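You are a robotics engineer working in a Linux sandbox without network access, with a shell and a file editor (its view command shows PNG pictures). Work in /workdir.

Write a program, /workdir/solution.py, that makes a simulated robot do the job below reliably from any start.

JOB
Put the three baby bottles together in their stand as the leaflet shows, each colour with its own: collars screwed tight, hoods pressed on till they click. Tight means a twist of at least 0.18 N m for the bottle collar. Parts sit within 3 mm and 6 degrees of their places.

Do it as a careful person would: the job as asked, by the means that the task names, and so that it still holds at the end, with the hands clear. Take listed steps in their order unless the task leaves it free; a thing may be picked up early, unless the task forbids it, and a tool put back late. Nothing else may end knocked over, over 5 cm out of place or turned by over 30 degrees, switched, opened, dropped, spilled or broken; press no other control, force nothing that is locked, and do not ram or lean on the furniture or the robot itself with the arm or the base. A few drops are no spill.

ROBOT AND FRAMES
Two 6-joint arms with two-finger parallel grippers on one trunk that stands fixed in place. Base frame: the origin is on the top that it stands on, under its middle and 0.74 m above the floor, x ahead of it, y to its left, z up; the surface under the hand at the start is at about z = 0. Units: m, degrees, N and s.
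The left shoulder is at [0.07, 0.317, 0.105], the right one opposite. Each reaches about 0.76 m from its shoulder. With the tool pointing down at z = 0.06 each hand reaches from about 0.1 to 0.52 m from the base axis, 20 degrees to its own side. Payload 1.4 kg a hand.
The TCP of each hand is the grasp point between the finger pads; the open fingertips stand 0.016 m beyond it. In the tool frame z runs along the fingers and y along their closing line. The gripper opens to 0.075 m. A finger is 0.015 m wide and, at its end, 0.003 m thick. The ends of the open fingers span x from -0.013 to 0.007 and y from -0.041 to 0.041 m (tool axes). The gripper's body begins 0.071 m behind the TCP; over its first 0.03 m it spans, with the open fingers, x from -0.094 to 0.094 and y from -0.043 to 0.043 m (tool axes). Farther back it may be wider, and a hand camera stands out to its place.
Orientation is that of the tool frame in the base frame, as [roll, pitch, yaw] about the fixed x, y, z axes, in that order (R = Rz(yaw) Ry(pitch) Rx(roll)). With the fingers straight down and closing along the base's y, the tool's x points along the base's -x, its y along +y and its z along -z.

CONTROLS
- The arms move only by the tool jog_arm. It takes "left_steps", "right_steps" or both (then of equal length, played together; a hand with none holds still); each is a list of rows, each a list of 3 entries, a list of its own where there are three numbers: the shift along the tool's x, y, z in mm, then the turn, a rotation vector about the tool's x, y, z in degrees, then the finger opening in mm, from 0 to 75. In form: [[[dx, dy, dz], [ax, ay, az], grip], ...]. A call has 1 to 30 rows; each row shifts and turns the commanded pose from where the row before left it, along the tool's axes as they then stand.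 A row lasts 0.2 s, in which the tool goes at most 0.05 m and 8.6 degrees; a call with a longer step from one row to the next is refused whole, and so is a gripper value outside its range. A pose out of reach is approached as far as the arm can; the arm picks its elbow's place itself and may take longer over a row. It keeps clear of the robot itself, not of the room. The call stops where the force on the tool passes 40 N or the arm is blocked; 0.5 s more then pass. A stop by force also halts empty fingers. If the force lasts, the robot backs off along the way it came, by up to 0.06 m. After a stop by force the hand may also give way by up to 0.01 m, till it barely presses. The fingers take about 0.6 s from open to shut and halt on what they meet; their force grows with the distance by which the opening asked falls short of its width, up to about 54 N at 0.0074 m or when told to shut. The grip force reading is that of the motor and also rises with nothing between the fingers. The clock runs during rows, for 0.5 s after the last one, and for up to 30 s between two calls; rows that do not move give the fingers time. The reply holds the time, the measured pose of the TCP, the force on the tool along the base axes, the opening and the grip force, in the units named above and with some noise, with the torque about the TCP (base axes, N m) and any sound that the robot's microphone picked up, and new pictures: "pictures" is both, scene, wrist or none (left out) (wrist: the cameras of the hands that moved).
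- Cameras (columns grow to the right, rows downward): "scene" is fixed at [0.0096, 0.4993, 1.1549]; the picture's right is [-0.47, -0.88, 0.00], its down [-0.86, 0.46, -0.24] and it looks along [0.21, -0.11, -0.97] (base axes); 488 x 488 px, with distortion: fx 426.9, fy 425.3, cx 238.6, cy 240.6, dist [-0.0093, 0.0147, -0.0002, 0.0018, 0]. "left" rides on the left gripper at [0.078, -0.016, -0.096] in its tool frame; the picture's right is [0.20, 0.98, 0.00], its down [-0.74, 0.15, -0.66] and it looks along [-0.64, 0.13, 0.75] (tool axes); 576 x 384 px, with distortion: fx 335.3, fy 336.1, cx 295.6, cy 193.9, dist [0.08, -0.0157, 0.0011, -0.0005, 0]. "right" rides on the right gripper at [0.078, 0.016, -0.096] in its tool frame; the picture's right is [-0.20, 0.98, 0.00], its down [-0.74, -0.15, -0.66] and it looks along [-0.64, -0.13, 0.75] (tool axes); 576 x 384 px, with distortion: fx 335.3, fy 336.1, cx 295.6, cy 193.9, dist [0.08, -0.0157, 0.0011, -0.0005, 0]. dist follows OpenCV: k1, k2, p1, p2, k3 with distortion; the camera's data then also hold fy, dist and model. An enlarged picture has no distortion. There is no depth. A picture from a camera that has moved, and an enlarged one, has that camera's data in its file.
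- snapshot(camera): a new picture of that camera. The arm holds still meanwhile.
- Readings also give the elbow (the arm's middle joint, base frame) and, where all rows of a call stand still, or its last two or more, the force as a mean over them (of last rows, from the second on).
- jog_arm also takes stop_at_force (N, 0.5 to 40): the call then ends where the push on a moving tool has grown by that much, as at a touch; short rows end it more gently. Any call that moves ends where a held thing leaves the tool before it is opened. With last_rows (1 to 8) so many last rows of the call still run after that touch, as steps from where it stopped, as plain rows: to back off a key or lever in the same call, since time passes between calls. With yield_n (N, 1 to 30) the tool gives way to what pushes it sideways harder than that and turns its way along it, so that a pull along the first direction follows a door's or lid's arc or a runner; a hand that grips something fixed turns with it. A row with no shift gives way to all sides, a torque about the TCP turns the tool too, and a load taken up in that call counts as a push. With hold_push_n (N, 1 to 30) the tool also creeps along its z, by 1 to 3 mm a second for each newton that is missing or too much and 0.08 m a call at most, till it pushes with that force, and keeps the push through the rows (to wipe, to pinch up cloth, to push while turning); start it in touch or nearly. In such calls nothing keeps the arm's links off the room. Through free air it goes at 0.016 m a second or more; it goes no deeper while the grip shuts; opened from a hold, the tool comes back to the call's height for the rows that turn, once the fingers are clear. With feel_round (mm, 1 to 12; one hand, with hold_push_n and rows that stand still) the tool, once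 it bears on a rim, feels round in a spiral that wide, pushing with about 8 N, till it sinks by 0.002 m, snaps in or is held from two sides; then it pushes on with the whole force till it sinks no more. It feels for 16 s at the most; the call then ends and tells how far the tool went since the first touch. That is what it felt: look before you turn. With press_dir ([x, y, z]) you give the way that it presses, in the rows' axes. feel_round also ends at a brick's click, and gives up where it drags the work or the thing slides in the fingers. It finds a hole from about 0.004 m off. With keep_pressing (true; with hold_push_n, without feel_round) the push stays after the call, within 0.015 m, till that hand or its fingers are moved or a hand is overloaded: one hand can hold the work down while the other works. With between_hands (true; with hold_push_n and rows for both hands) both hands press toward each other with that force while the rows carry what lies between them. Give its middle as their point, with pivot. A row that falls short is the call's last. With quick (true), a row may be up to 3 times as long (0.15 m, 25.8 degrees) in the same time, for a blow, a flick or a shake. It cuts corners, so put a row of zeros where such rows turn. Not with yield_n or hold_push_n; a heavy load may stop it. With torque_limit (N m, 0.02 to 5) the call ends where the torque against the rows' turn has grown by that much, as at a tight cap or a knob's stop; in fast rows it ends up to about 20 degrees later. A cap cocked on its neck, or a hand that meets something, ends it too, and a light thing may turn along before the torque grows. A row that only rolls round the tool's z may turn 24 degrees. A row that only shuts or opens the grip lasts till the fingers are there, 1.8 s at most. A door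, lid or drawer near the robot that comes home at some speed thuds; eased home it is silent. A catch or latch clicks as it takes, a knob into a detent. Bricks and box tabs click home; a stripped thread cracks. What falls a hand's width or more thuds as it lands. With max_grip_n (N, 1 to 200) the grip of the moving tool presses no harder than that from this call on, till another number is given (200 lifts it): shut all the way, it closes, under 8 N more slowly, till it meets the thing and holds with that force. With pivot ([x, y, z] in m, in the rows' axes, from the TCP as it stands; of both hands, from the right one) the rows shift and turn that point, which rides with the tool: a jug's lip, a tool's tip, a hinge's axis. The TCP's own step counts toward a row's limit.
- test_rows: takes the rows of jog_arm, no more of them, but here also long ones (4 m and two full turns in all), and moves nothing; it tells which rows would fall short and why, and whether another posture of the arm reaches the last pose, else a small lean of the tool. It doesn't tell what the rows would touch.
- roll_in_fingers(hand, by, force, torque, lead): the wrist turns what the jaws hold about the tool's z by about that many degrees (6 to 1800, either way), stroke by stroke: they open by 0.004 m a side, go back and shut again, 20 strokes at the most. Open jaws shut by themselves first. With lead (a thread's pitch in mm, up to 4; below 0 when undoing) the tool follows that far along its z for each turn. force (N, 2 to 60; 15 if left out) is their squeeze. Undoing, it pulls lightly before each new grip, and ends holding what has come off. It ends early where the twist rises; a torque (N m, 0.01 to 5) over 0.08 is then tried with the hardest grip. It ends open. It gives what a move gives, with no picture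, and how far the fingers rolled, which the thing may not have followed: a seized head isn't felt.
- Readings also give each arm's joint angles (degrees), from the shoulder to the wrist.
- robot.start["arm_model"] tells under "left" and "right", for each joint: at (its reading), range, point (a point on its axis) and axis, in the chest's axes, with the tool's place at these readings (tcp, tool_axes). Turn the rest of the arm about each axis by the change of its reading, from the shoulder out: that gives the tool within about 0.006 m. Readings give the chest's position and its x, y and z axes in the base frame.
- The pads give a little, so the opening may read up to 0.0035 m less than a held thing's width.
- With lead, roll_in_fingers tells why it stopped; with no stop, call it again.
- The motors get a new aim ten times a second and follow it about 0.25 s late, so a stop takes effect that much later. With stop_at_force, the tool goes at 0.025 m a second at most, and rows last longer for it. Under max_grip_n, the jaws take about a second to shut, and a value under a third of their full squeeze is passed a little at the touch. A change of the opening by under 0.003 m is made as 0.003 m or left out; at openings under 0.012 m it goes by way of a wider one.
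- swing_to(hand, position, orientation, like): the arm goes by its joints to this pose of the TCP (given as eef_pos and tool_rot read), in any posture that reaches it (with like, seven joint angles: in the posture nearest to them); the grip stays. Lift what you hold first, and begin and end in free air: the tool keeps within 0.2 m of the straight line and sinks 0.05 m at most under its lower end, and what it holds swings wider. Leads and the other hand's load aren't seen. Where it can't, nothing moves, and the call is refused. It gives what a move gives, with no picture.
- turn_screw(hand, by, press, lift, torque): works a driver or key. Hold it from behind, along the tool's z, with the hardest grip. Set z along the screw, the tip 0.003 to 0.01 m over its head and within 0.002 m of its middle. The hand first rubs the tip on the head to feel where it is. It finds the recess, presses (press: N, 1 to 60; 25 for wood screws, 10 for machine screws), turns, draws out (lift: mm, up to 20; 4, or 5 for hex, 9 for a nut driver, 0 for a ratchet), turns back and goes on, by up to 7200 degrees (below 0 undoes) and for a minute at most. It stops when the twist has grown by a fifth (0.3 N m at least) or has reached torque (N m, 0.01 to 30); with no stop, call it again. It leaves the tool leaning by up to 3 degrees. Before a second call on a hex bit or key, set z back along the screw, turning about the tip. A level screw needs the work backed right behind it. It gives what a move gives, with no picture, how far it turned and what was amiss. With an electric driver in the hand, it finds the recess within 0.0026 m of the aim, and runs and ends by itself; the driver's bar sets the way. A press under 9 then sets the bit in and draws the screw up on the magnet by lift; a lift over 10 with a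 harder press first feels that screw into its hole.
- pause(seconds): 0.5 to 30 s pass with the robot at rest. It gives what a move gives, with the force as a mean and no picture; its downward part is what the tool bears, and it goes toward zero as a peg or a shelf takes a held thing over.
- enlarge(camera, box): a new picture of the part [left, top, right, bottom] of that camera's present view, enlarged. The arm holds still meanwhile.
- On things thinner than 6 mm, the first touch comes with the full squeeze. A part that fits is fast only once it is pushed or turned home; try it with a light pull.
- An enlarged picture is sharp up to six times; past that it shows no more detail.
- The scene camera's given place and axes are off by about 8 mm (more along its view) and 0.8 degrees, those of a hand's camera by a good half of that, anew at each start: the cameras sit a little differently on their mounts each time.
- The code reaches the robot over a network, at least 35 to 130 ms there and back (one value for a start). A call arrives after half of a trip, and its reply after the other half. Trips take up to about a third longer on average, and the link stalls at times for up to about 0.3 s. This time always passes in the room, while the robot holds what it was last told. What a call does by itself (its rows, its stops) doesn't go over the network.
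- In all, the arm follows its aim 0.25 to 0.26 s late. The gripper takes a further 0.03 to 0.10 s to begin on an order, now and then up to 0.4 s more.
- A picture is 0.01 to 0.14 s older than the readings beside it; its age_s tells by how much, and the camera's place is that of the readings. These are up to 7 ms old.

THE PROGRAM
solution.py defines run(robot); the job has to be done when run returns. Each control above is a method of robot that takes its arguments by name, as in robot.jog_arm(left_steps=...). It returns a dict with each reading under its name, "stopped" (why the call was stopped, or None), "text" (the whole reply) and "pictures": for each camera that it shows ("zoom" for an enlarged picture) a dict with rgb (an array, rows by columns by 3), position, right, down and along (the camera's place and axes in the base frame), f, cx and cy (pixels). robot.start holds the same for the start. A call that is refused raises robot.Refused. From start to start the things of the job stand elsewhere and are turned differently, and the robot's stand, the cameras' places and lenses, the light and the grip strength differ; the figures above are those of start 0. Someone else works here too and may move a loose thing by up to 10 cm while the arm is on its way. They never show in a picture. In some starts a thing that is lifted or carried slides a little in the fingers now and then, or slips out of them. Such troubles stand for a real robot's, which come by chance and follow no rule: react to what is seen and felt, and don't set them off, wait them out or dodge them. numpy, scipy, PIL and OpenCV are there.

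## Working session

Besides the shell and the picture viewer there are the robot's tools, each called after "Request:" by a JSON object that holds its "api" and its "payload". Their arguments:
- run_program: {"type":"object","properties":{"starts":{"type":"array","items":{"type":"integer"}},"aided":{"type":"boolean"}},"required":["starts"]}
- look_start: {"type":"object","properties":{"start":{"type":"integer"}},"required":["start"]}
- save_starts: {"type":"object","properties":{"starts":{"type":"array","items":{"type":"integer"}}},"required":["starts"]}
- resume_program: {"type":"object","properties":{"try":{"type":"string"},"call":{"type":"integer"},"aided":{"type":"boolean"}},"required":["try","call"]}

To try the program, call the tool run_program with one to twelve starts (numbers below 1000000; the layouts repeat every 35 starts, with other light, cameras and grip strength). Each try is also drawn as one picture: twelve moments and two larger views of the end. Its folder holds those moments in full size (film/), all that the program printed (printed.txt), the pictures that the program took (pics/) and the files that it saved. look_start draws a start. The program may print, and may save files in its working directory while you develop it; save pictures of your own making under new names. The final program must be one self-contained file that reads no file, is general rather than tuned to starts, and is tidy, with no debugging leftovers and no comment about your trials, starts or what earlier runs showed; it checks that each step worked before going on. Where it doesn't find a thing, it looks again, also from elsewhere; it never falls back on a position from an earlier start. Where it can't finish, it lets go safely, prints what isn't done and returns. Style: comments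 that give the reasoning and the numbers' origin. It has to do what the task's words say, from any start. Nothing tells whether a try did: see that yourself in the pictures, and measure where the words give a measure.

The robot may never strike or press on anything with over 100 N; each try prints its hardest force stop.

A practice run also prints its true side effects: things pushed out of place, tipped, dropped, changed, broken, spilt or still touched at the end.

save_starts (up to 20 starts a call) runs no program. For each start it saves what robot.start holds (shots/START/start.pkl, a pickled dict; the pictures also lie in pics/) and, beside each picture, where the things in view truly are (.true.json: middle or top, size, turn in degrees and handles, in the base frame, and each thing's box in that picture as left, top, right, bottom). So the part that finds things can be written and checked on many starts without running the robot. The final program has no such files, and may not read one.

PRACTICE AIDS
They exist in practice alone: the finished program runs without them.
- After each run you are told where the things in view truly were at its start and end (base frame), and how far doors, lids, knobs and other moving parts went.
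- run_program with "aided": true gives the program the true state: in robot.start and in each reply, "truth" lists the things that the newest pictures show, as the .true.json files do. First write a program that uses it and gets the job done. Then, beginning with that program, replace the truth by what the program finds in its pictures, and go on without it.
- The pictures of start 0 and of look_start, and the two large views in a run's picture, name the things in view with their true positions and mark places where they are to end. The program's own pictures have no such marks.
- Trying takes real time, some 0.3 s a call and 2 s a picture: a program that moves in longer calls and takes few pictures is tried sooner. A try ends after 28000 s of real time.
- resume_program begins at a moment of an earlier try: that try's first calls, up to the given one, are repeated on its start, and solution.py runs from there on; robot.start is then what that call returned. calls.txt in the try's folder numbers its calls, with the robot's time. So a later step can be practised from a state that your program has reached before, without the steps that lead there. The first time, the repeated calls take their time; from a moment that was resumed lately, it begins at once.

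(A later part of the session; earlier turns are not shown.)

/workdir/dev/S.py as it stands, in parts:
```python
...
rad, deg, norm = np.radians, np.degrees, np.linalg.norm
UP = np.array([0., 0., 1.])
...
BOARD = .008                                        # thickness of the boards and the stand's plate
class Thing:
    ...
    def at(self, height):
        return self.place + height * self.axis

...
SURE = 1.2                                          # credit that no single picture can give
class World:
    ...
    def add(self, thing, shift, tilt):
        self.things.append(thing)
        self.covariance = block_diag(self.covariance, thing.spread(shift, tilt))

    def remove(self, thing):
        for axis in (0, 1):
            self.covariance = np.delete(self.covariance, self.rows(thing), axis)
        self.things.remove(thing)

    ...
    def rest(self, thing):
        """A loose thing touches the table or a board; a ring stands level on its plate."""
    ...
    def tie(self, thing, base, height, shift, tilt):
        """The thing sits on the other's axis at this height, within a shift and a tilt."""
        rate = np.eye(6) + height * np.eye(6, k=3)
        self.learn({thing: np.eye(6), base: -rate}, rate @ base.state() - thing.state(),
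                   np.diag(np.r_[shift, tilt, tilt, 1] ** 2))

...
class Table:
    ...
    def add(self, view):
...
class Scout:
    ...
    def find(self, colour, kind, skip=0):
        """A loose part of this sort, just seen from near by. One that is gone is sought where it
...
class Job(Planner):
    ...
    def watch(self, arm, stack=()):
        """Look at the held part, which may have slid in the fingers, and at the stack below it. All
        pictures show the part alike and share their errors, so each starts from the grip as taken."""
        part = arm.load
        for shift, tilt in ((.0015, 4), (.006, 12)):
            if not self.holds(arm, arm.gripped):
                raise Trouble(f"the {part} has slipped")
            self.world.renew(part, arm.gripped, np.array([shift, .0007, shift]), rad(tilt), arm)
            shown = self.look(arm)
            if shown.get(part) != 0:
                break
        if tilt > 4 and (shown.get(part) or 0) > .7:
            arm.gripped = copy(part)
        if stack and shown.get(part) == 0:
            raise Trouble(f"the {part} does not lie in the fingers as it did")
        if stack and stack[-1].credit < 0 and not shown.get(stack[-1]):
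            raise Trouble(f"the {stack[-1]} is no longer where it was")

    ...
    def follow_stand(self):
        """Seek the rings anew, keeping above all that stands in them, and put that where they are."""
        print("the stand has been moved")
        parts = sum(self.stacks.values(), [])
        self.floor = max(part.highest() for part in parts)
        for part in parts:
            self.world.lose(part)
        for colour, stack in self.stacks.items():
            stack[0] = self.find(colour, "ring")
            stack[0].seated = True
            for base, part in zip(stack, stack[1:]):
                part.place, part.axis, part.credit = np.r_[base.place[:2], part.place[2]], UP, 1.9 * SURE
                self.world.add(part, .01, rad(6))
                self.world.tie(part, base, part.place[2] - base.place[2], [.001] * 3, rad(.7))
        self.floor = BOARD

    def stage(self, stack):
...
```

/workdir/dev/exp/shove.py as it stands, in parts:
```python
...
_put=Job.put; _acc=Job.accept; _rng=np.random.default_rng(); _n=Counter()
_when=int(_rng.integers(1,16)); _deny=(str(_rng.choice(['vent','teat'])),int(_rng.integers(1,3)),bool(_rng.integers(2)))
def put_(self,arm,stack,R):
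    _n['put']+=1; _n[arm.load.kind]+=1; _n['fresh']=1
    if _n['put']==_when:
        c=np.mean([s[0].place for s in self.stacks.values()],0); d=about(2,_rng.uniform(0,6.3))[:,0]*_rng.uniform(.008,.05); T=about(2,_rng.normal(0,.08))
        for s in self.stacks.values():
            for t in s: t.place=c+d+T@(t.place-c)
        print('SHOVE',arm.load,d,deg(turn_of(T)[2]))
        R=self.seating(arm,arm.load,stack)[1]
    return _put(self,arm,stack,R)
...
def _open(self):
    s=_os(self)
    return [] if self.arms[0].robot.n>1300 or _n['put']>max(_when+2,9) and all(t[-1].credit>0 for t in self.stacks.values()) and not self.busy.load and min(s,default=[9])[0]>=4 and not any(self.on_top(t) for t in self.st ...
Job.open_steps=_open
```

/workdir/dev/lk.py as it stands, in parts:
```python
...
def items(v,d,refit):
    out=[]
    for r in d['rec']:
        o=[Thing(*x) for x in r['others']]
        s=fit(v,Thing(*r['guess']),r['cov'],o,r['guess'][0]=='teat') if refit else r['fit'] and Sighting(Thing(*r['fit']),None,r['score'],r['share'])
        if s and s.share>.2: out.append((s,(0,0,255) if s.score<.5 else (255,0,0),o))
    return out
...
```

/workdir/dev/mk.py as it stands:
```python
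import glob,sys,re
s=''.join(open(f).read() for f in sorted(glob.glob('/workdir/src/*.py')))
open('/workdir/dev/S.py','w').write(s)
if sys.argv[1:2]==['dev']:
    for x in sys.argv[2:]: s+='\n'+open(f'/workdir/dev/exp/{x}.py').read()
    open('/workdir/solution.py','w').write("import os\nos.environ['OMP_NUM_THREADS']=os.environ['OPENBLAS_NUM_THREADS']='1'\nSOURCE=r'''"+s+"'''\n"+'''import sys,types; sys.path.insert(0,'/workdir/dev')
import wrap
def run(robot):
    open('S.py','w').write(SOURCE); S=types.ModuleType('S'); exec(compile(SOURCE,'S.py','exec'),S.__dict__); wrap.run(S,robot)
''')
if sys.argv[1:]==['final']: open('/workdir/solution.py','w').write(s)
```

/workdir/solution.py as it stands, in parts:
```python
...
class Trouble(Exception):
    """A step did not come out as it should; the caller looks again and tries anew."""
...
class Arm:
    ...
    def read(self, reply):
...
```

```bash
cd /workdir; cat > /tmp/e1.py <<'E'
import sys; sys.path.insert(0,'dev'); from ed import *
sub('60','''        """Seek the rings anew, keeping above all that stands in them, and put that where they are."""
''','''        """Seek the stacks anew, keeping above them. In the pictures a ring runs together with its bottle,
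        so only a bare ring is sought itself."""
''')
sub('60','''            stack[0] = self.find(colour, "ring")
            stack[0].seated = True
            for base, part in zip(stack, stack[1:]):
                part.place, part.axis, part.credit = np.r_[base.place[:2], part.place[2]], UP, 1.9 * SURE
                self.world.add(part, .01, rad(6))
                self.world.tie(part, base, part.place[2] - base.place[2], [.001] * 3, rad(.7))
        self.floor = BOARD
''','''            mark = stack[:2][-1]
            found, level = self.find(colour, mark.kind), mark.place[2]
            for part in stack:
                height = part.place[2] - level
                part.place, part.axis, part.credit = found.at(height), found.axis, 1.9 * SURE
                self.world.add(part, .01, rad(6))
                self.world.tie(part, found, height, [.0007] * 3, rad(.5))
            self.world.remove(found)
            self.world.rest(stack[0])
        self.floor = BOARD
''')
sub('60','''        if stack and stack[-1].credit < 0 and not shown.get(stack[-1]):
''','''        standing = [score for thing, score in shown.items() if thing.seated]
        if stack and 0 in standing and not any(standing):           # all of the stand that should show is missing
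            stack[-1].credit = -SURE
        if stack and stack[-1].credit < 0 and not shown.get(stack[-1]):
''')
E
python3 /tmp/e1.py; cat src/17_hand.py | sed -n 1,60p; grep -n "HANDLING = " -A12 src/*.py | head -30
```

```text
# ------------------------------------------------------------------------------ the hand's shape

# Sections through a finger in mm, from its outline in the hand's pictures: z, least and most x,
# and how far its inner and outer face lie beyond half the opening.
FINGER = np.array([(16, -5.1, 6, 0, 2.7), (9.4, -11.7, 6, 0, 3.9), (-10.9, -30.2, 6.1, .9, 7.5),
                   (-48.6, -66.2, 6, 3.6, 23.3), (-57, -90, 7, 3, 27)])


def finger_pieces():
    """A finger as two convex wedges."""
    corners = np.array([[(x1, y0, z), (x1, y1, z), (x0, y0, z), (x0, min(y0 + 3, y1), z)]
                        for z, x0, x1, y0, y1 in FINGER]) / 1000
    return [ConvexHull(piece.reshape(-1, 3)) for piece in (corners[:3], corners[2:])]


def finger_balls():
    balls = []
    for z in (14.5, 10.5, 5, -2, -10, -20, -33, -48, -59):
        x0, x1, y0, y1 = (np.interp(-z, -FINGER[:, 0], FINGER[:, i]) for i in (1, 2, 3, 4))
        r = (y1 - y0) / 2
        count = int((x1 - x0 - 2 * r) / max(5, 1.5 * r)) + 2
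        balls += [(x, y0 + r, z, r) for x in np.linspace(x0 + r, x1 - r, count)]
    return np.array(balls) / 1000


FINGER_PIECES, FINGER_BALLS = finger_pieces(), finger_balls()
OPEN = .075


def behind_fingers(eye, points, opening):
    """Which of the points the fingers hide from the eye; all in tool axes."""
    hidden = np.zeros(len(points), bool)
    for flip in ([1, 1, 1], [1, -1, 1]):
        for piece in FINGER_PIECES:
            normals, offsets = piece.equations[:, :3], piece.equations[:, 3] - .0008
            outside = normals @ (eye * flip - [0, opening / 2, 0]) + offsets
            rate = ((points - eye) * flip) @ normals.T
            cross = -outside / np.where(rate == 0, 1e-12, rate)
            enter, leave = np.where(rate < 0, cross, 0).max(1), np.where(rate >= 0, cross, 1).min(1)
            hidden |= enter < np.minimum(leave, 1)
    return hidden


def part_balls(part):
    return np.array([(*part.at(h / 1000), 1.1 * r / 1000) for r, low, high in BULK[part.kind]
                     for h in np.linspace(low + r / 2, high - r / 2, int((high - low) / max(r, 12)) + 1)])


def hand_balls(side, opening, load=None):
    """Fingers, body, camera stalk and whatever is held (a Thing in tool axes): rows x, y, z, r."""
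    y = .016 if side == "right" else -.016
    finger = FINGER_BALLS + [0, opening / 2, 0, 0]
    balls = [finger, finger * [1, -1, 1, 1],
             [(x, s * .028, -.075, .018) for x in (-.078, -.044, -.01) for s in (-1, 0, 1)],
             [(-.044, 0, z, .045) for z in (-.11, -.14, -.17)],
             [(.082, y, -.1, .019), (.055, y / 2, -.11, .016), (.025, 0, -.115, .018)]]
    return np.concatenate(balls + ([part_balls(load)] if load else []))
src/47_hold.py:16:HANDLING = {"bottle": Handling((.068, .045, .016), .038, 20, (10, 60), 18, .001, .036, .022, -.002),
src/47_hold.py-17-            "vent": Handling((.075, .036, .012), .06, 15, (-70, 70), 35, .0405, .078, .014, .01),
src/47_hold.py-18-            "teat": Handling((.031,), 0, 12, (10, 50), 25, .1195, .018, .004, 0),
src/47_hold.py-19-            "collar": Handling((.0135, .005), 0, 30, (10, 45), 25, .1045, .059, .0175, -.002),
src/47_hold.py-20-            "hood": Handling((.028, .038, .007), .018, 20, (10, 50), 25, .118, .046, .007, -.003)}
src/47_hold.py-21-PADS = np.array([-.002, 0, .007])                   # the middle of the fingers' flat ends
src/47_hold.py-22-TIPS = np.array([.005, 0, .016])                    # their leading edge
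src/47_hold.py-23-SPARE, SNUG = .017, .009                            # the jaws open this much wider than the part; in a nook, this
src/47_hold.py-24-LIFT = .05                                          # parts are neared and lifted over this height
src/47_hold.py-25-AZIMUTHS = rad(np.arange(0, 360, 10))
src/47_hold.py-26-FEASIBLE = .15                                      # see `ease`: 1.5 degrees of joint, 2 mm of space
src/47_hold.py-27-
src/47_hold.py-28-
```

```bash
cd /workdir; cat > /tmp/e2.py <<'E'
import sys; sys.path.insert(0,'dev'); from ed import *
sub('60','''            found, level = self.find(colour, mark.kind), mark.place[2]
''','''            found, level = self.find(colour, mark.kind), mark.place[2]
            if found.axis[2] < .9:
                raise Trouble(f"the {found} has been knocked over")
''')
E
python3 /tmp/e2.py
python3 - <<'E'
p='/workdir/dev/exp/shove.py'; s=open(p).read()
s=s[:s.index('    return [] if self.arms')]+"    return [] if self.arms[0].robot.n>1500 else s\nJob.open_steps=_open\n"
s=s.replace("uniform(.008,.05)","uniform(.012,.045)").replace("integers(1,16)","integers(2,16)")
open(p,'w').write(s)
E
python3 dev/mk.py dev shove; head -c 600 solution.py; echo
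```

```text
import os
os.environ['OMP_NUM_THREADS']=os.environ['OPENBLAS_NUM_THREADS']='1'
SOURCE=r'''"""Assembles three baby bottles in their stand: bottle, vent, teat, collar (screwed tight), hood (clicked).

The arms' readings are degrees off and their joints are soft, while the fits leave 1 to 2 mm. So
everything is steered by the hand cameras: the parts' known outlines are fitted to the pictures'
edges, and one Kalman filter learns from each fit both where the part is and how the arm is off.
One arm works at a time, the other is folded away. Each step is checked by sight, by the grip's
width, by torq
```

Request:
{"api": "run_program", "payload": {"starts": [18,19,20,23,24,25,26,27], "aided": true}}

```text
start 18: the simulator could not run this start; take another

start 19: the simulator could not run this start; take another

start 20: the simulator could not run this start; take another

start 23: the simulator could not run this start; take another

start 24: the simulator could not run this start; take another

start 25: the simulator could not run this start; take another

start 26: the simulator could not run this start; take another

start 27: the simulator could not run this start; take another
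```

```bash
cd /workdir; df -h . /tmp | cat; free -m; ls -d runs/04[7-9]* ; ls -la runs/048_start18 2>/dev/null; tail -5 runs/048_start18/trace.txt runs/048_start18/printed.txt 2>/dev/null; ps aux --sort=-%mem | head -8 | cut -c1-200; du -sh runs
```

```text
Filesystem      Size  Used Avail Use% Mounted on
/dev/vda        252G  4.0G   78G   5% /
/dev/vda        252G  4.0G   78G   5% /
               total        used        free      shared  buff/cache   available
Mem:            3984         355        3276          13         584        3629
Swap:              0           0           0
runs/047_start2035
runs/048_start18
runs/048_start19
runs/048_start20
runs/048_start23
runs/048_start24
runs/048_start25
runs/048_start26
runs/048_start27
total 9436
drwxr-xr-x   4 agent agent    4096 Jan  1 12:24 .
drwxr-xr-x 194 agent agent   12288 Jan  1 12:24 ..
drwxr-xr-x   2 agent agent    4096 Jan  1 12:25 .link
-rw-r--r--   1 agent agent  121476 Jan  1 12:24 S.py
-rw-r--r--   1 agent agent 8980711 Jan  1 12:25 log.pkl
-rw-r--r--   1 agent agent  347552 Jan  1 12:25 looks.pkl
drwxr-xr-x   2 agent agent    4096 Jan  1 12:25 pics
-rw-r--r--   1 agent agent   36973 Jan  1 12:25 plays.pkl
-rw-r--r--   1 agent agent       0 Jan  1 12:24 printed.txt
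-rw-r--r--   1 agent agent   12564 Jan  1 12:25 routes.pkl
-rw-r--r--   1 agent agent  121777 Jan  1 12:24 solution.py
-rw-r--r--   1 agent agent    1926 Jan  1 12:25 trace.txt
USER       PID %CPU %MEM    VSZ   RSS TTY      STAT START   TIME COMMAND
root         1  0.2  0.3  66296 14300 ?        S<Ll 05:21   1:04 /process_api --firecracker-init --addr 0.0.0.0:2024 --max-ws-buffer-size 32768 --block-local-connections --log-vsock-port 5002 --contro
agent     2035  0.0  0.1   5860  4864 ?        Ss   05:22   0:00 bash /dev/fd/3
agent     4469  0.0  0.1   7112  4216 ?        R    12:25   0:00 ps aux --sort=-%mem
agent     4471  0.0  0.0   7696  3368 ?        S    12:25   0:00 cut -c1-200
agent     4470  0.0  0.0   7696  3276 ?        S    12:25   0:00 head -8
agent     4459  0.0  0.0   5860  3052 ?        S    12:25   0:00 bash /dev/fd/3
2.4G	runs
```

Request:
{"api": "run_program", "payload": {"starts": [53,54,55,58,59,60,61,62], "aided": true}}

```text
start 53: the program ran to its end; ended at 1635 s after 898 calls; force stops 0; side effects: none; picture: runs/049_start53/film.png
truly, at the start (base frame, m): bottle stand middle [0.332, 0.06, 0.016], turned 25.0 degrees; baby bottle middle [0.382, 0.411, 0.063], turned -49.0 degrees; bottle vent middle [0.225, 0.262, 0.012], turned -117.0 degrees; bottle teat middle [0.205, 0.403, 0.024], turned 92.0 degrees; baby bottle middle [0.373, 0.592, 0.026], turned 1.0 degrees; bottle vent middle [0.432, 0.275, 0.016], turned -1.0 degrees; bottle teat middle [0.333, 0.325, 0.027], turned 1.0 degrees; baby bottle middle [0.287, 0.468, 0.063], turned -80.0 degrees; bottle vent middle [0.504, 0.436, 0.02], turned -170.0 degrees; bottle teat middle [0.491, 0.255, 0.023], turned 149.0 degrees; bottle collar middle [0.476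, -0.246, 0.022], turned -62.0 degrees; teat hood middle [0.392, -0.384, 0.029], turned 12.0 degrees; bottle collar middle [0.229, -0.214, 0.022], turned 160.0 degrees; teat hood middle [0.478, -0.329, 0.032], turned 98.0 degrees; bottle collar middle [0.37, -0.166, 0.022], turned -94.0 degrees; teat hood middle [0.284, -0.338, 0.032], turned 46.0 degrees
truly, at the end (base frame, m): bottle stand middle [0.333, 0.06, 0.016], turned 25.0 degrees; baby bottle middle [0.254, 0.023, 0.064], turned 171.0 degrees; bottle vent middle [0.413, 0.097, 0.09], turned -4.0 degrees; bottle teat middle [0.413, 0.098, 0.146], turned 167.0 degrees; baby bottle middle [0.333, 0.06, 0.064], turned -27.0 degrees; bottle teat middle [0.333, 0.06, 0.146], turned -72.0 degrees; baby bottle middle [0.412, 0.098, 0.064], turned 149.0 degrees; bottle collar middle [0.254, 0.023, 0.12], turned -68.0 degrees; teat hood middle [0.254, 0.023, 0.15], turned 158.0 degrees; bottle collar middle [0.333, 0.06, 0.12], turned 123.0 degrees; teat hood middle [0.333, 0.06, 0.15], turned 151.0 degrees; bottle collar middle [0.412, 0.098, 0.12], turned 174.0 degrees; teat hood middle [0.412, 0.098, 0.15], turned -171.0 degrees; drying board middle [0.376, 0.388, 0.022], turned -90.0 degrees; drying board middle [0.363, -0.253, 0.004], turned -88.0 degrees; drying board middle [0.055, 0.81, 0.004], turned -90.0 degrees
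215 the left arm was stopped in row 6 (left hand): the held thing left the tool; the 
341 the beige teat does not sit in its place
END [6.0, 6.0, 6.0] MB 236 troubles 6 calls 898 robot 1635 wall 2605 cpu 153

start 54: the program ran to its end; ended at 1458 s after 794 calls; force stops 0; side effects: none; picture: runs/049_start54/film.png
truly, at the start (base frame, m): bottle stand middle [0.385, 0.194, 0.016], turned -165.0 degrees; baby bottle middle [0.623, 0.512, 0.026], turned -85.0 degrees; bottle vent middle [0.261, 0.625, 0.017], turned -30.0 degrees; bottle teat middle [0.198, 0.384, 0.023], turned 119.0 degrees; baby bottle middle [0.477, 0.599, 0.063], turned 157.0 degrees; bottle vent middle [0.336, 0.483, 0.02], turned 168.0 degrees; bottle teat middle [0.427, 0.404, 0.027], turned -70.0 degrees; baby bottle middle [0.12, 0.523, 0.026], turned -100.0 degrees; bottle vent middle [0.335, 0.438, 0.02], turned -89.0 degrees; bottle teat middle [0.509, 0.391, 0.027], turned 171.0 degrees; bottle collar middle [0.443, -0.111, 0.022], turned 137.0 degrees; bottle collar middle [0.228, -0.271, 0.02], turned -111.0 degrees; teat hood middle [0.516, -0.216, 0.032], turned -177.0 degrees; bottle collar middle [0.439, -0.27, 0.02], turned 39.0 degrees; teat hood middle [0.228, -0.178, 0.032], turned -25.0 degrees; drying board middle [0.365, -0.146, 0.004], turned -88.0 degrees
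truly, at the end (base frame, m): bottle stand middle [0.385, 0.194, 0.016], turned -165.0 degrees; baby bottle middle [0.47, 0.217, 0.064], turned 113.0 degrees; baby bottle middle [0.386, 0.194, 0.064], turned 26.0 degrees; baby bottle middle [0.301, 0.171, 0.064], turned -61.0 degrees; teat hood middle [0.47, 0.217, 0.15], turned 30.0 degrees; bottle collar middle [0.386, 0.194, 0.12], turned 95.0 degrees; teat hood middle [0.386, 0.194, 0.15], turned -142.0 degrees; bottle collar middle [0.301, 0.171, 0.12], turned -38.0 degrees; teat hood middle [0.301, 0.171, 0.15], turned 25.0 degrees; drying board middle [0.381, 0.489, 0.022], turned -90.0 degrees; drip dish middle [0.095, 0.865, 0.023], turned -90.0 degrees; wooden knob middle [0.008, 0.865, 0.028], turned -90.0 degrees
292 the beige teat does not sit in its place
408 the beige teat is no longer where it was
END [6.0, 6.0, 6.0] MB 235 troubles 3 calls 794 robot 1458 wall 2535 cpu 115

start 55: the program ran to its end; ended at 849 s after 430 calls; force stops 0; side effects: none; picture: runs/049_start55/film.png
truly, at the start (base frame, m): bottle stand middle [0.367, 0.23, 0.016], turned 109.0 degrees; baby bottle middle [0.254, 0.621, 0.063], turned -112.0 degrees; bottle vent middle [0.173, 0.495, 0.02], turned -118.0 degrees; bottle teat middle [0.069, 0.473, 0.019], turned 159.0 degrees; baby bottle middle [0.349, 0.637, 0.063], turned 124.0 degrees; bottle vent middle [0.399, 0.425, 0.016], turned 156.0 degrees; bottle teat middle [0.301, 0.406, 0.024], turned 3.0 degrees; baby bottle middle [0.024, 0.625, 0.026], turned -94.0 degrees; bottle vent middle [0.394, 0.54, 0.02], turned -115.0 degrees; bottle teat middle [0.233, 0.43, 0.027], turned 157.0 degrees; bottle collar middle [0.382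, -0.095, 0.022], turned 122.0 degrees; teat hood middle [0.355, -0.184, 0.032], turned -76.0 degrees; bottle collar middle [0.082, -0.094, 0.018], turned -43.0 degrees; teat hood middle [0.284, 0.031, 0.032], turned 168.0 degrees; bottle collar middle [0.268, -0.057, 0.022], turned 135.0 degrees; leaflet middle [0.565, 0.22, 0.133], turned -90.0 degrees
truly, at the end (base frame, m): bottle stand middle [0.367, 0.23, 0.016], turned 109.0 degrees; baby bottle middle [0.396, 0.146, 0.064], turned 151.0 degrees; bottle vent middle [0.338, 0.313, 0.091], turned 7.0 degrees; bottle teat middle [0.271, 0.15, 0.019], turned 135.0 degrees; baby bottle middle [0.367, 0.23, 0.064], turned 63.0 degrees; bottle vent middle [0.367, 0.229, 0.091], turned 123.0 degrees; bottle teat middle [0.367, 0.229, 0.147], turned 56.0 degrees; baby bottle middle [0.338, 0.312, 0.064], turned 109.0 degrees; bottle vent middle [0.396, 0.146, 0.091], turned -180.0 degrees; bottle teat middle [0.396, 0.146, 0.147], turned 170.0 degrees; bottle collar middle [0.382, -0.095, 0.022], turned 122.0 degrees; teat hood middle [0.355, -0.184, 0.032], turned -76.0 degrees; teat hood middle [0.284, 0.031, 0.032], turned 168.0 degrees; bottle collar middle [0.268, -0.057, 0.022], turned 135.0 degrees; teat hood middle [0.172, -0.075, 0.032], turned -125.0 degrees; drying board middle [0.276, 0.536, 0.022], turned -90.0 degrees
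295 the beige teat does not sit in its place
334 the blue vent is no longer where it was
END [3.0, 4.0, 3.0] MB 235 troubles 7 calls 430 robot 849 wall 1078 cpu 173

start 58: the program ran to its end; ended at 1480 s after 806 calls; force stops 0; side effects: none; picture: runs/049_start58/film.png
truly, at the start (base frame, m): bottle stand middle [0.375, 0.157, 0.016], turned 94.0 degrees; baby bottle middle [0.366, 0.688, 0.026], turned -177.0 degrees; bottle vent middle [0.211, 0.423, 0.016], turned -133.0 degrees; bottle teat middle [0.228, 0.375, 0.027], turned -179.0 degrees; baby bottle middle [0.363, 0.518, 0.063], turned -77.0 degrees; bottle vent middle [0.49, 0.622, 0.017], turned -52.0 degrees; bottle teat middle [0.433, 0.368, 0.027], turned 59.0 degrees; baby bottle middle [0.139, 0.5, 0.026], turned 98.0 degrees; bottle vent middle [0.493, 0.478, 0.02], turned -139.0 degrees; bottle teat middle [0.518, 0.353, 0.023], turned 169.0 degrees; bottle collar middle [0.49, -0.027, 0.02], turned -180.0 degrees; teat hood middle [0.508, -0.266, 0.028], turned -95.0 degrees; bottle collar middle [0.231, -0.128, 0.022], turned -172.0 degrees; teat hood middle [0.426, -0.164, 0.032], turned -15.0 degrees; bottle collar middle [0.349, -0.067, 0.022], turned 12.0 degrees; teat hood middle [0.204, -0.224, 0.032], turned 150.0 degrees
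truly, at the end (base frame, m): bottle stand middle [0.376, 0.157, 0.016], turned 94.0 degrees; baby bottle middle [0.383, 0.069, 0.064], turned 176.0 degrees; baby bottle middle [0.377, 0.157, 0.064], turned 157.0 degrees; baby bottle middle [0.37, 0.244, 0.064], turned 116.0 degrees; bottle collar middle [0.383, 0.069, 0.12], turned -138.0 degrees; teat hood middle [0.383, 0.069, 0.15], turned 5.0 degrees; bottle collar middle [0.377, 0.157, 0.12], turned 96.0 degrees; teat hood middle [0.377, 0.157, 0.15], turned 4.0 degrees; bottle collar middle [0.37, 0.244, 0.12], turned -68.0 degrees; teat hood middle [0.37, 0.244, 0.15], turned -137.0 degrees; drying board middle [0.375, 0.485, 0.022], turned -90.0 degrees; drip dish middle [0.095, 0.865, 0.023], turned -90.0 degrees
230 the blue vent does not sit in its place
402 the beige teat is no longer where it was
END [6.0, 6.0, 6.0] MB 231 troubles 3 calls 806 robot 1480 wall 2426 cpu 116

start 59: the program ran to its end; ended at 1315 s after 775 calls; force stops 0; side effects: none; picture: runs/049_start59/film.png
truly, at the start (base frame, m): bottle stand middle [0.296, 0.119, 0.016], turned 29.0 degrees; baby bottle middle [0.504, 0.516, 0.063], turned 127.0 degrees; bottle vent middle [0.196, 0.483, 0.016], turned -98.0 degrees; bottle teat middle [0.213, 0.362, 0.027], turned 5.0 degrees; baby bottle middle [0.329, 0.44, 0.063], turned -8.0 degrees; bottle vent middle [0.391, 0.613, 0.017], turned 9.0 degrees; bottle teat middle [0.365, 0.359, 0.027], turned -167.0 degrees; baby bottle middle [0.279, 0.523, 0.063], turned -172.0 degrees; bottle vent middle [0.488, 0.668, 0.012], turned -165.0 degrees; bottle teat middle [0.402, 0.45, 0.027], turned 19.0 degrees; bottle collar middle [0.509, -0.039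, 0.022], turned 23.0 degrees; teat hood middle [0.373, -0.232, 0.032], turned 12.0 degrees; bottle collar middle [0.167, -0.197, 0.014], turned 133.0 degrees; teat hood middle [0.514, -0.265, 0.03], turned 175.0 degrees; bottle collar middle [0.426, -0.086, 0.022], turned 177.0 degrees; teat hood middle [0.309, -0.116, 0.032], turned 161.0 degrees
truly, at the end (base frame, m): bottle stand middle [0.296, 0.119, 0.016], turned 29.0 degrees; baby bottle middle [0.22, 0.076, 0.064], turned -26.0 degrees; bottle vent middle [0.22, 0.077, 0.09], turned -43.0 degrees; baby bottle middle [0.297, 0.119, 0.064], turned 179.0 degrees; baby bottle middle [0.374, 0.161, 0.064], turned 119.0 degrees; bottle collar middle [0.22, 0.076, 0.12], turned -45.0 degrees; teat hood middle [0.22, 0.076, 0.15], turned 65.0 degrees; bottle collar middle [0.297, 0.119, 0.12], turned 34.0 degrees; teat hood middle [0.297, 0.119, 0.15], turned -77.0 degrees; bottle collar middle [0.374, 0.161, 0.12], turned 97.0 degrees; teat hood middle [0.374, 0.161, 0.15], turned -146.0 degrees; drying board middle [0.361, 0.471, 0.022], turned -84.0 degrees; drip dish middle [0.095, 0.865, 0.023], turned -90.0 degrees; wooden knob middle [0.008, 0.865, 0.028], turned -90.0 degrees
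147 the pink ring is no longer where it was
151 the pink ring is no longer where it was
END [6.0, 6.0, 6.0] MB 233 troubles 3 calls 775 robot 1315 wall 2202 cpu 85

start 60: the program ran to its end; ended at 1576 s after 890 calls; force stops 0; side effects: none; picture: runs/049_start60/film.png
truly, at the start (base frame, m): bottle stand middle [0.32, -0.088, 0.016], turned 27.0 degrees; baby bottle middle [0.329, 0.348, 0.063], turned 82.0 degrees; bottle vent middle [0.166, 0.093, 0.012], turned 142.0 degrees; bottle teat middle [0.016, 0.124, 0.019], turned 136.0 degrees; baby bottle middle [0.352, 0.179, 0.063], turned -123.0 degrees; bottle vent middle [0.505, 0.337, 0.017], turned -83.0 degrees; bottle teat middle [0.261, 0.208, 0.027], turned -75.0 degrees; baby bottle middle [0.234, 0.325, 0.063], turned -173.0 degrees; bottle vent middle [0.452, 0.145, 0.019], turned -3.0 degrees; bottle teat middle [0.495, 0.215, 0.024], turned 119.0 degrees; bottle collar middle [0.386, -0.53, 0.019], turned 43.0 degrees; teat hood middle [0.268, -0.382, 0.032], turned -97.0 degrees; bottle collar middle [0.254, -0.47, 0.022], turned 159.0 degrees; teat hood middle [0.453, -0.392, 0.032], turned 70.0 degrees; bottle collar middle [0.341, -0.269, 0.02], turned -127.0 degrees; teat hood middle [0.098, -0.489, 0.024], turned 9.0 degrees
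truly, at the end (base frame, m): bottle stand middle [0.321, -0.088, 0.016], turned 27.0 degrees; baby bottle middle [0.242, -0.127, 0.064], turned 24.0 degrees; bottle vent middle [0.321, -0.088, 0.09], turned -91.0 degrees; baby bottle middle [0.321, -0.088, 0.064], turned 136.0 degrees; bottle teat middle [0.321, -0.088, 0.146], turned -169.0 degrees; baby bottle middle [0.4, -0.049, 0.064], turned 67.0 degrees; bottle teat middle [0.399, -0.048, 0.146], turned 48.0 degrees; bottle collar middle [0.242, -0.127, 0.12], turned 60.0 degrees; teat hood middle [0.242, -0.127, 0.15], turned 43.0 degrees; bottle collar middle [0.321, -0.088, 0.12], turned -126.0 degrees; teat hood middle [0.321, -0.088, 0.15], turned 119.0 degrees; bottle collar middle [0.4, -0.049, 0.12], turned 87.0 degrees; teat hood middle [0.4, -0.049, 0.15], turned 45.0 degrees; drip dish middle [0.045, 0.615, 0.023], turned -90.0 degrees; wooden knob middle [-0.042, 0.615, 0.028], turned -90.0 degrees; yellow towel middle [0.234, 0.646, 0.015], its own corners [[0.129, 0.519, 0.001], [0.32, 0.528, 0.002], [0.331, 0.769, 0.001], [0.138, 0.763, 0.001]], 33% lying open
113 the left arm was stopped in row 7 (left hand): the held thing left the tool; the 
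201 the green bottle is no longer where it was
END [6.0, 6.0, 6.0] MB 230 troubles 6 calls 890 robot 1576 wall 2503 cpu 123

start 61: the program ran to its end; ended at 574 s after 275 calls; force stops 0; side effects: none; picture: runs/049_start61/film.png
truly, at the start (base frame, m): bottle stand middle [0.328, -0.014, 0.016], turned 39.0 degrees; baby bottle middle [0.352, 0.487, 0.026], turned 2.0 degrees; bottle vent middle [0.196, 0.304, 0.012], turned 176.0 degrees; bottle teat middle [0.094, 0.151, 0.019], turned -35.0 degrees; baby bottle middle [0.438, 0.361, 0.063], turned 122.0 degrees; bottle vent middle [0.352, 0.251, 0.02], turned -141.0 degrees; bottle teat middle [0.53, 0.175, 0.027], turned -167.0 degrees; baby bottle middle [0.266, 0.48, 0.026], turned -2.0 degrees; bottle vent middle [0.523, 0.287, 0.016], turned 81.0 degrees; bottle teat middle [0.458, 0.205, 0.027], turned 54.0 degrees; bottle collar middle [0.543, -0.348, 0.022], turned 179.0 degrees; teat hood middle [0.404, -0.315, 0.032], turned -123.0 degrees; bottle collar middle [0.239, -0.24, 0.019], turned 85.0 degrees; teat hood middle [0.326, -0.396, 0.032], turned 111.0 degrees; bottle collar middle [0.439, -0.238, 0.019], turned 173.0 degrees; teat hood middle [0.212, -0.363, 0.029], turned -101.0 degrees
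truly, at the end (base frame, m): bottle stand middle [0.328, -0.014, 0.016], turned 39.0 degrees; baby bottle middle [0.261, -0.069, 0.064], turned -177.0 degrees; bottle vent middle [0.196, 0.304, 0.012], turned 176.0 degrees; bottle teat middle [0.094, 0.151, 0.019], turned -35.0 degrees; baby bottle middle [0.329, -0.013, 0.064], turned 68.0 degrees; bottle vent middle [0.352, 0.251, 0.02], turned -141.0 degrees; bottle teat middle [0.53, 0.175, 0.027], turned -167.0 degrees; baby bottle middle [0.26, 0.08, 0.026], turned -45.0 degrees; bottle vent middle [0.523, 0.287, 0.016], turned 81.0 degrees; bottle teat middle [0.458, 0.205, 0.027], turned 54.0 degrees; bottle collar middle [0.543, -0.348, 0.022], turned 179.0 degrees; teat hood middle [0.404, -0.315, 0.032], turned -123.0 degrees; bottle collar middle [0.239, -0.24, 0.019], turned 85.0 degrees; teat hood middle [0.326, -0.396, 0.032], turned 111.0 degrees; bottle collar middle [0.439, -0.238, 0.019], turned 173.0 degrees; teat hood middle [0.212, -0.363, 0.029], turned -101.0 degrees
180 the yellow ring is no longer where it was
184 the yellow ring is no longer where it was
END [2.0, 2.0, 1.0] MB 233 troubles 6 calls 275 robot 574 wall 676 cpu 67

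start 62: the program ran to its end; ended at 773 s after 430 calls; force stops 0; side effects: none; picture: runs/049_start62/film.png
truly, at the start (base frame, m): bottle stand middle [0.326, -0.14, 0.016], turned -20.0 degrees; baby bottle middle [0.359, 0.272, 0.063], turned 83.0 degrees; bottle vent middle [0.2, 0.074, 0.017], turned 90.0 degrees; bottle teat middle [0.159, 0.133, 0.019], turned -99.0 degrees; baby bottle middle [0.614, 0.176, 0.026], turned -91.0 degrees; bottle vent middle [0.388, 0.146, 0.02], turned -86.0 degrees; bottle teat middle [0.5, 0.316, 0.023], turned 94.0 degrees; baby bottle middle [0.226, 0.138, 0.063], turned 173.0 degrees; bottle vent middle [0.464, 0.191, 0.02], turned -51.0 degrees; bottle teat middle [0.446, 0.086, 0.027], turned 31.0 degrees; bottle collar middle [0.453, -0.431, 0.022], turned -48.0 degrees; teat hood middle [0.429, -0.539, 0.032], turned 47.0 degrees; bottle collar middle [0.282, -0.337, 0.022], turned -62.0 degrees; teat hood middle [0.551, -0.557, 0.028], turned 27.0 degrees; bottle collar middle [0.372, -0.331, 0.02], turned 117.0 degrees; teat hood middle [0.148, -0.443, 0.024], turned 106.0 degrees
truly, at the end (base frame, m): bottle stand middle [0.326, -0.14, 0.016], turned -20.0 degrees; baby bottle middle [0.243, -0.109, 0.064], turned 20.0 degrees; bottle teat middle [0.159, 0.133, 0.019], turned -99.0 degrees; baby bottle middle [0.326, -0.139, 0.064], turned 83.0 degrees; bottle vent middle [0.388, 0.146, 0.02], turned -86.0 degrees; bottle teat middle [0.5, 0.316, 0.023], turned 94.0 degrees; baby bottle middle [0.408, -0.169, 0.064], turned 169.0 degrees; bottle vent middle [0.464, 0.191, 0.02], turned -51.0 degrees; bottle teat middle [0.446, 0.086, 0.027], turned 31.0 degrees;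 bottle collar middle [0.453, -0.431, 0.022], turned -48.0 degrees; teat hood middle [0.429, -0.539, 0.032], turned 47.0 degrees; bottle collar middle [0.282, -0.337, 0.022], turned -62.0 degrees; teat hood middle [0.551, -0.557, 0.028], turned 27.0 degrees; bottle collar middle [0.372, -0.331, 0.02], turned 117.0 degrees; teat hood middle [0.148, -0.443, 0.024], turned 106.0 degrees; drip dish middle [0.095, 0.565, 0.023], turned -90.0 degrees
118 the green bottle is no longer where it was
176 the yellow bottle does not go in
END [2.0, 2.0, 2.0] MB 240 troubles 10 calls 430 robot 773 wall 932 cpu 88
```

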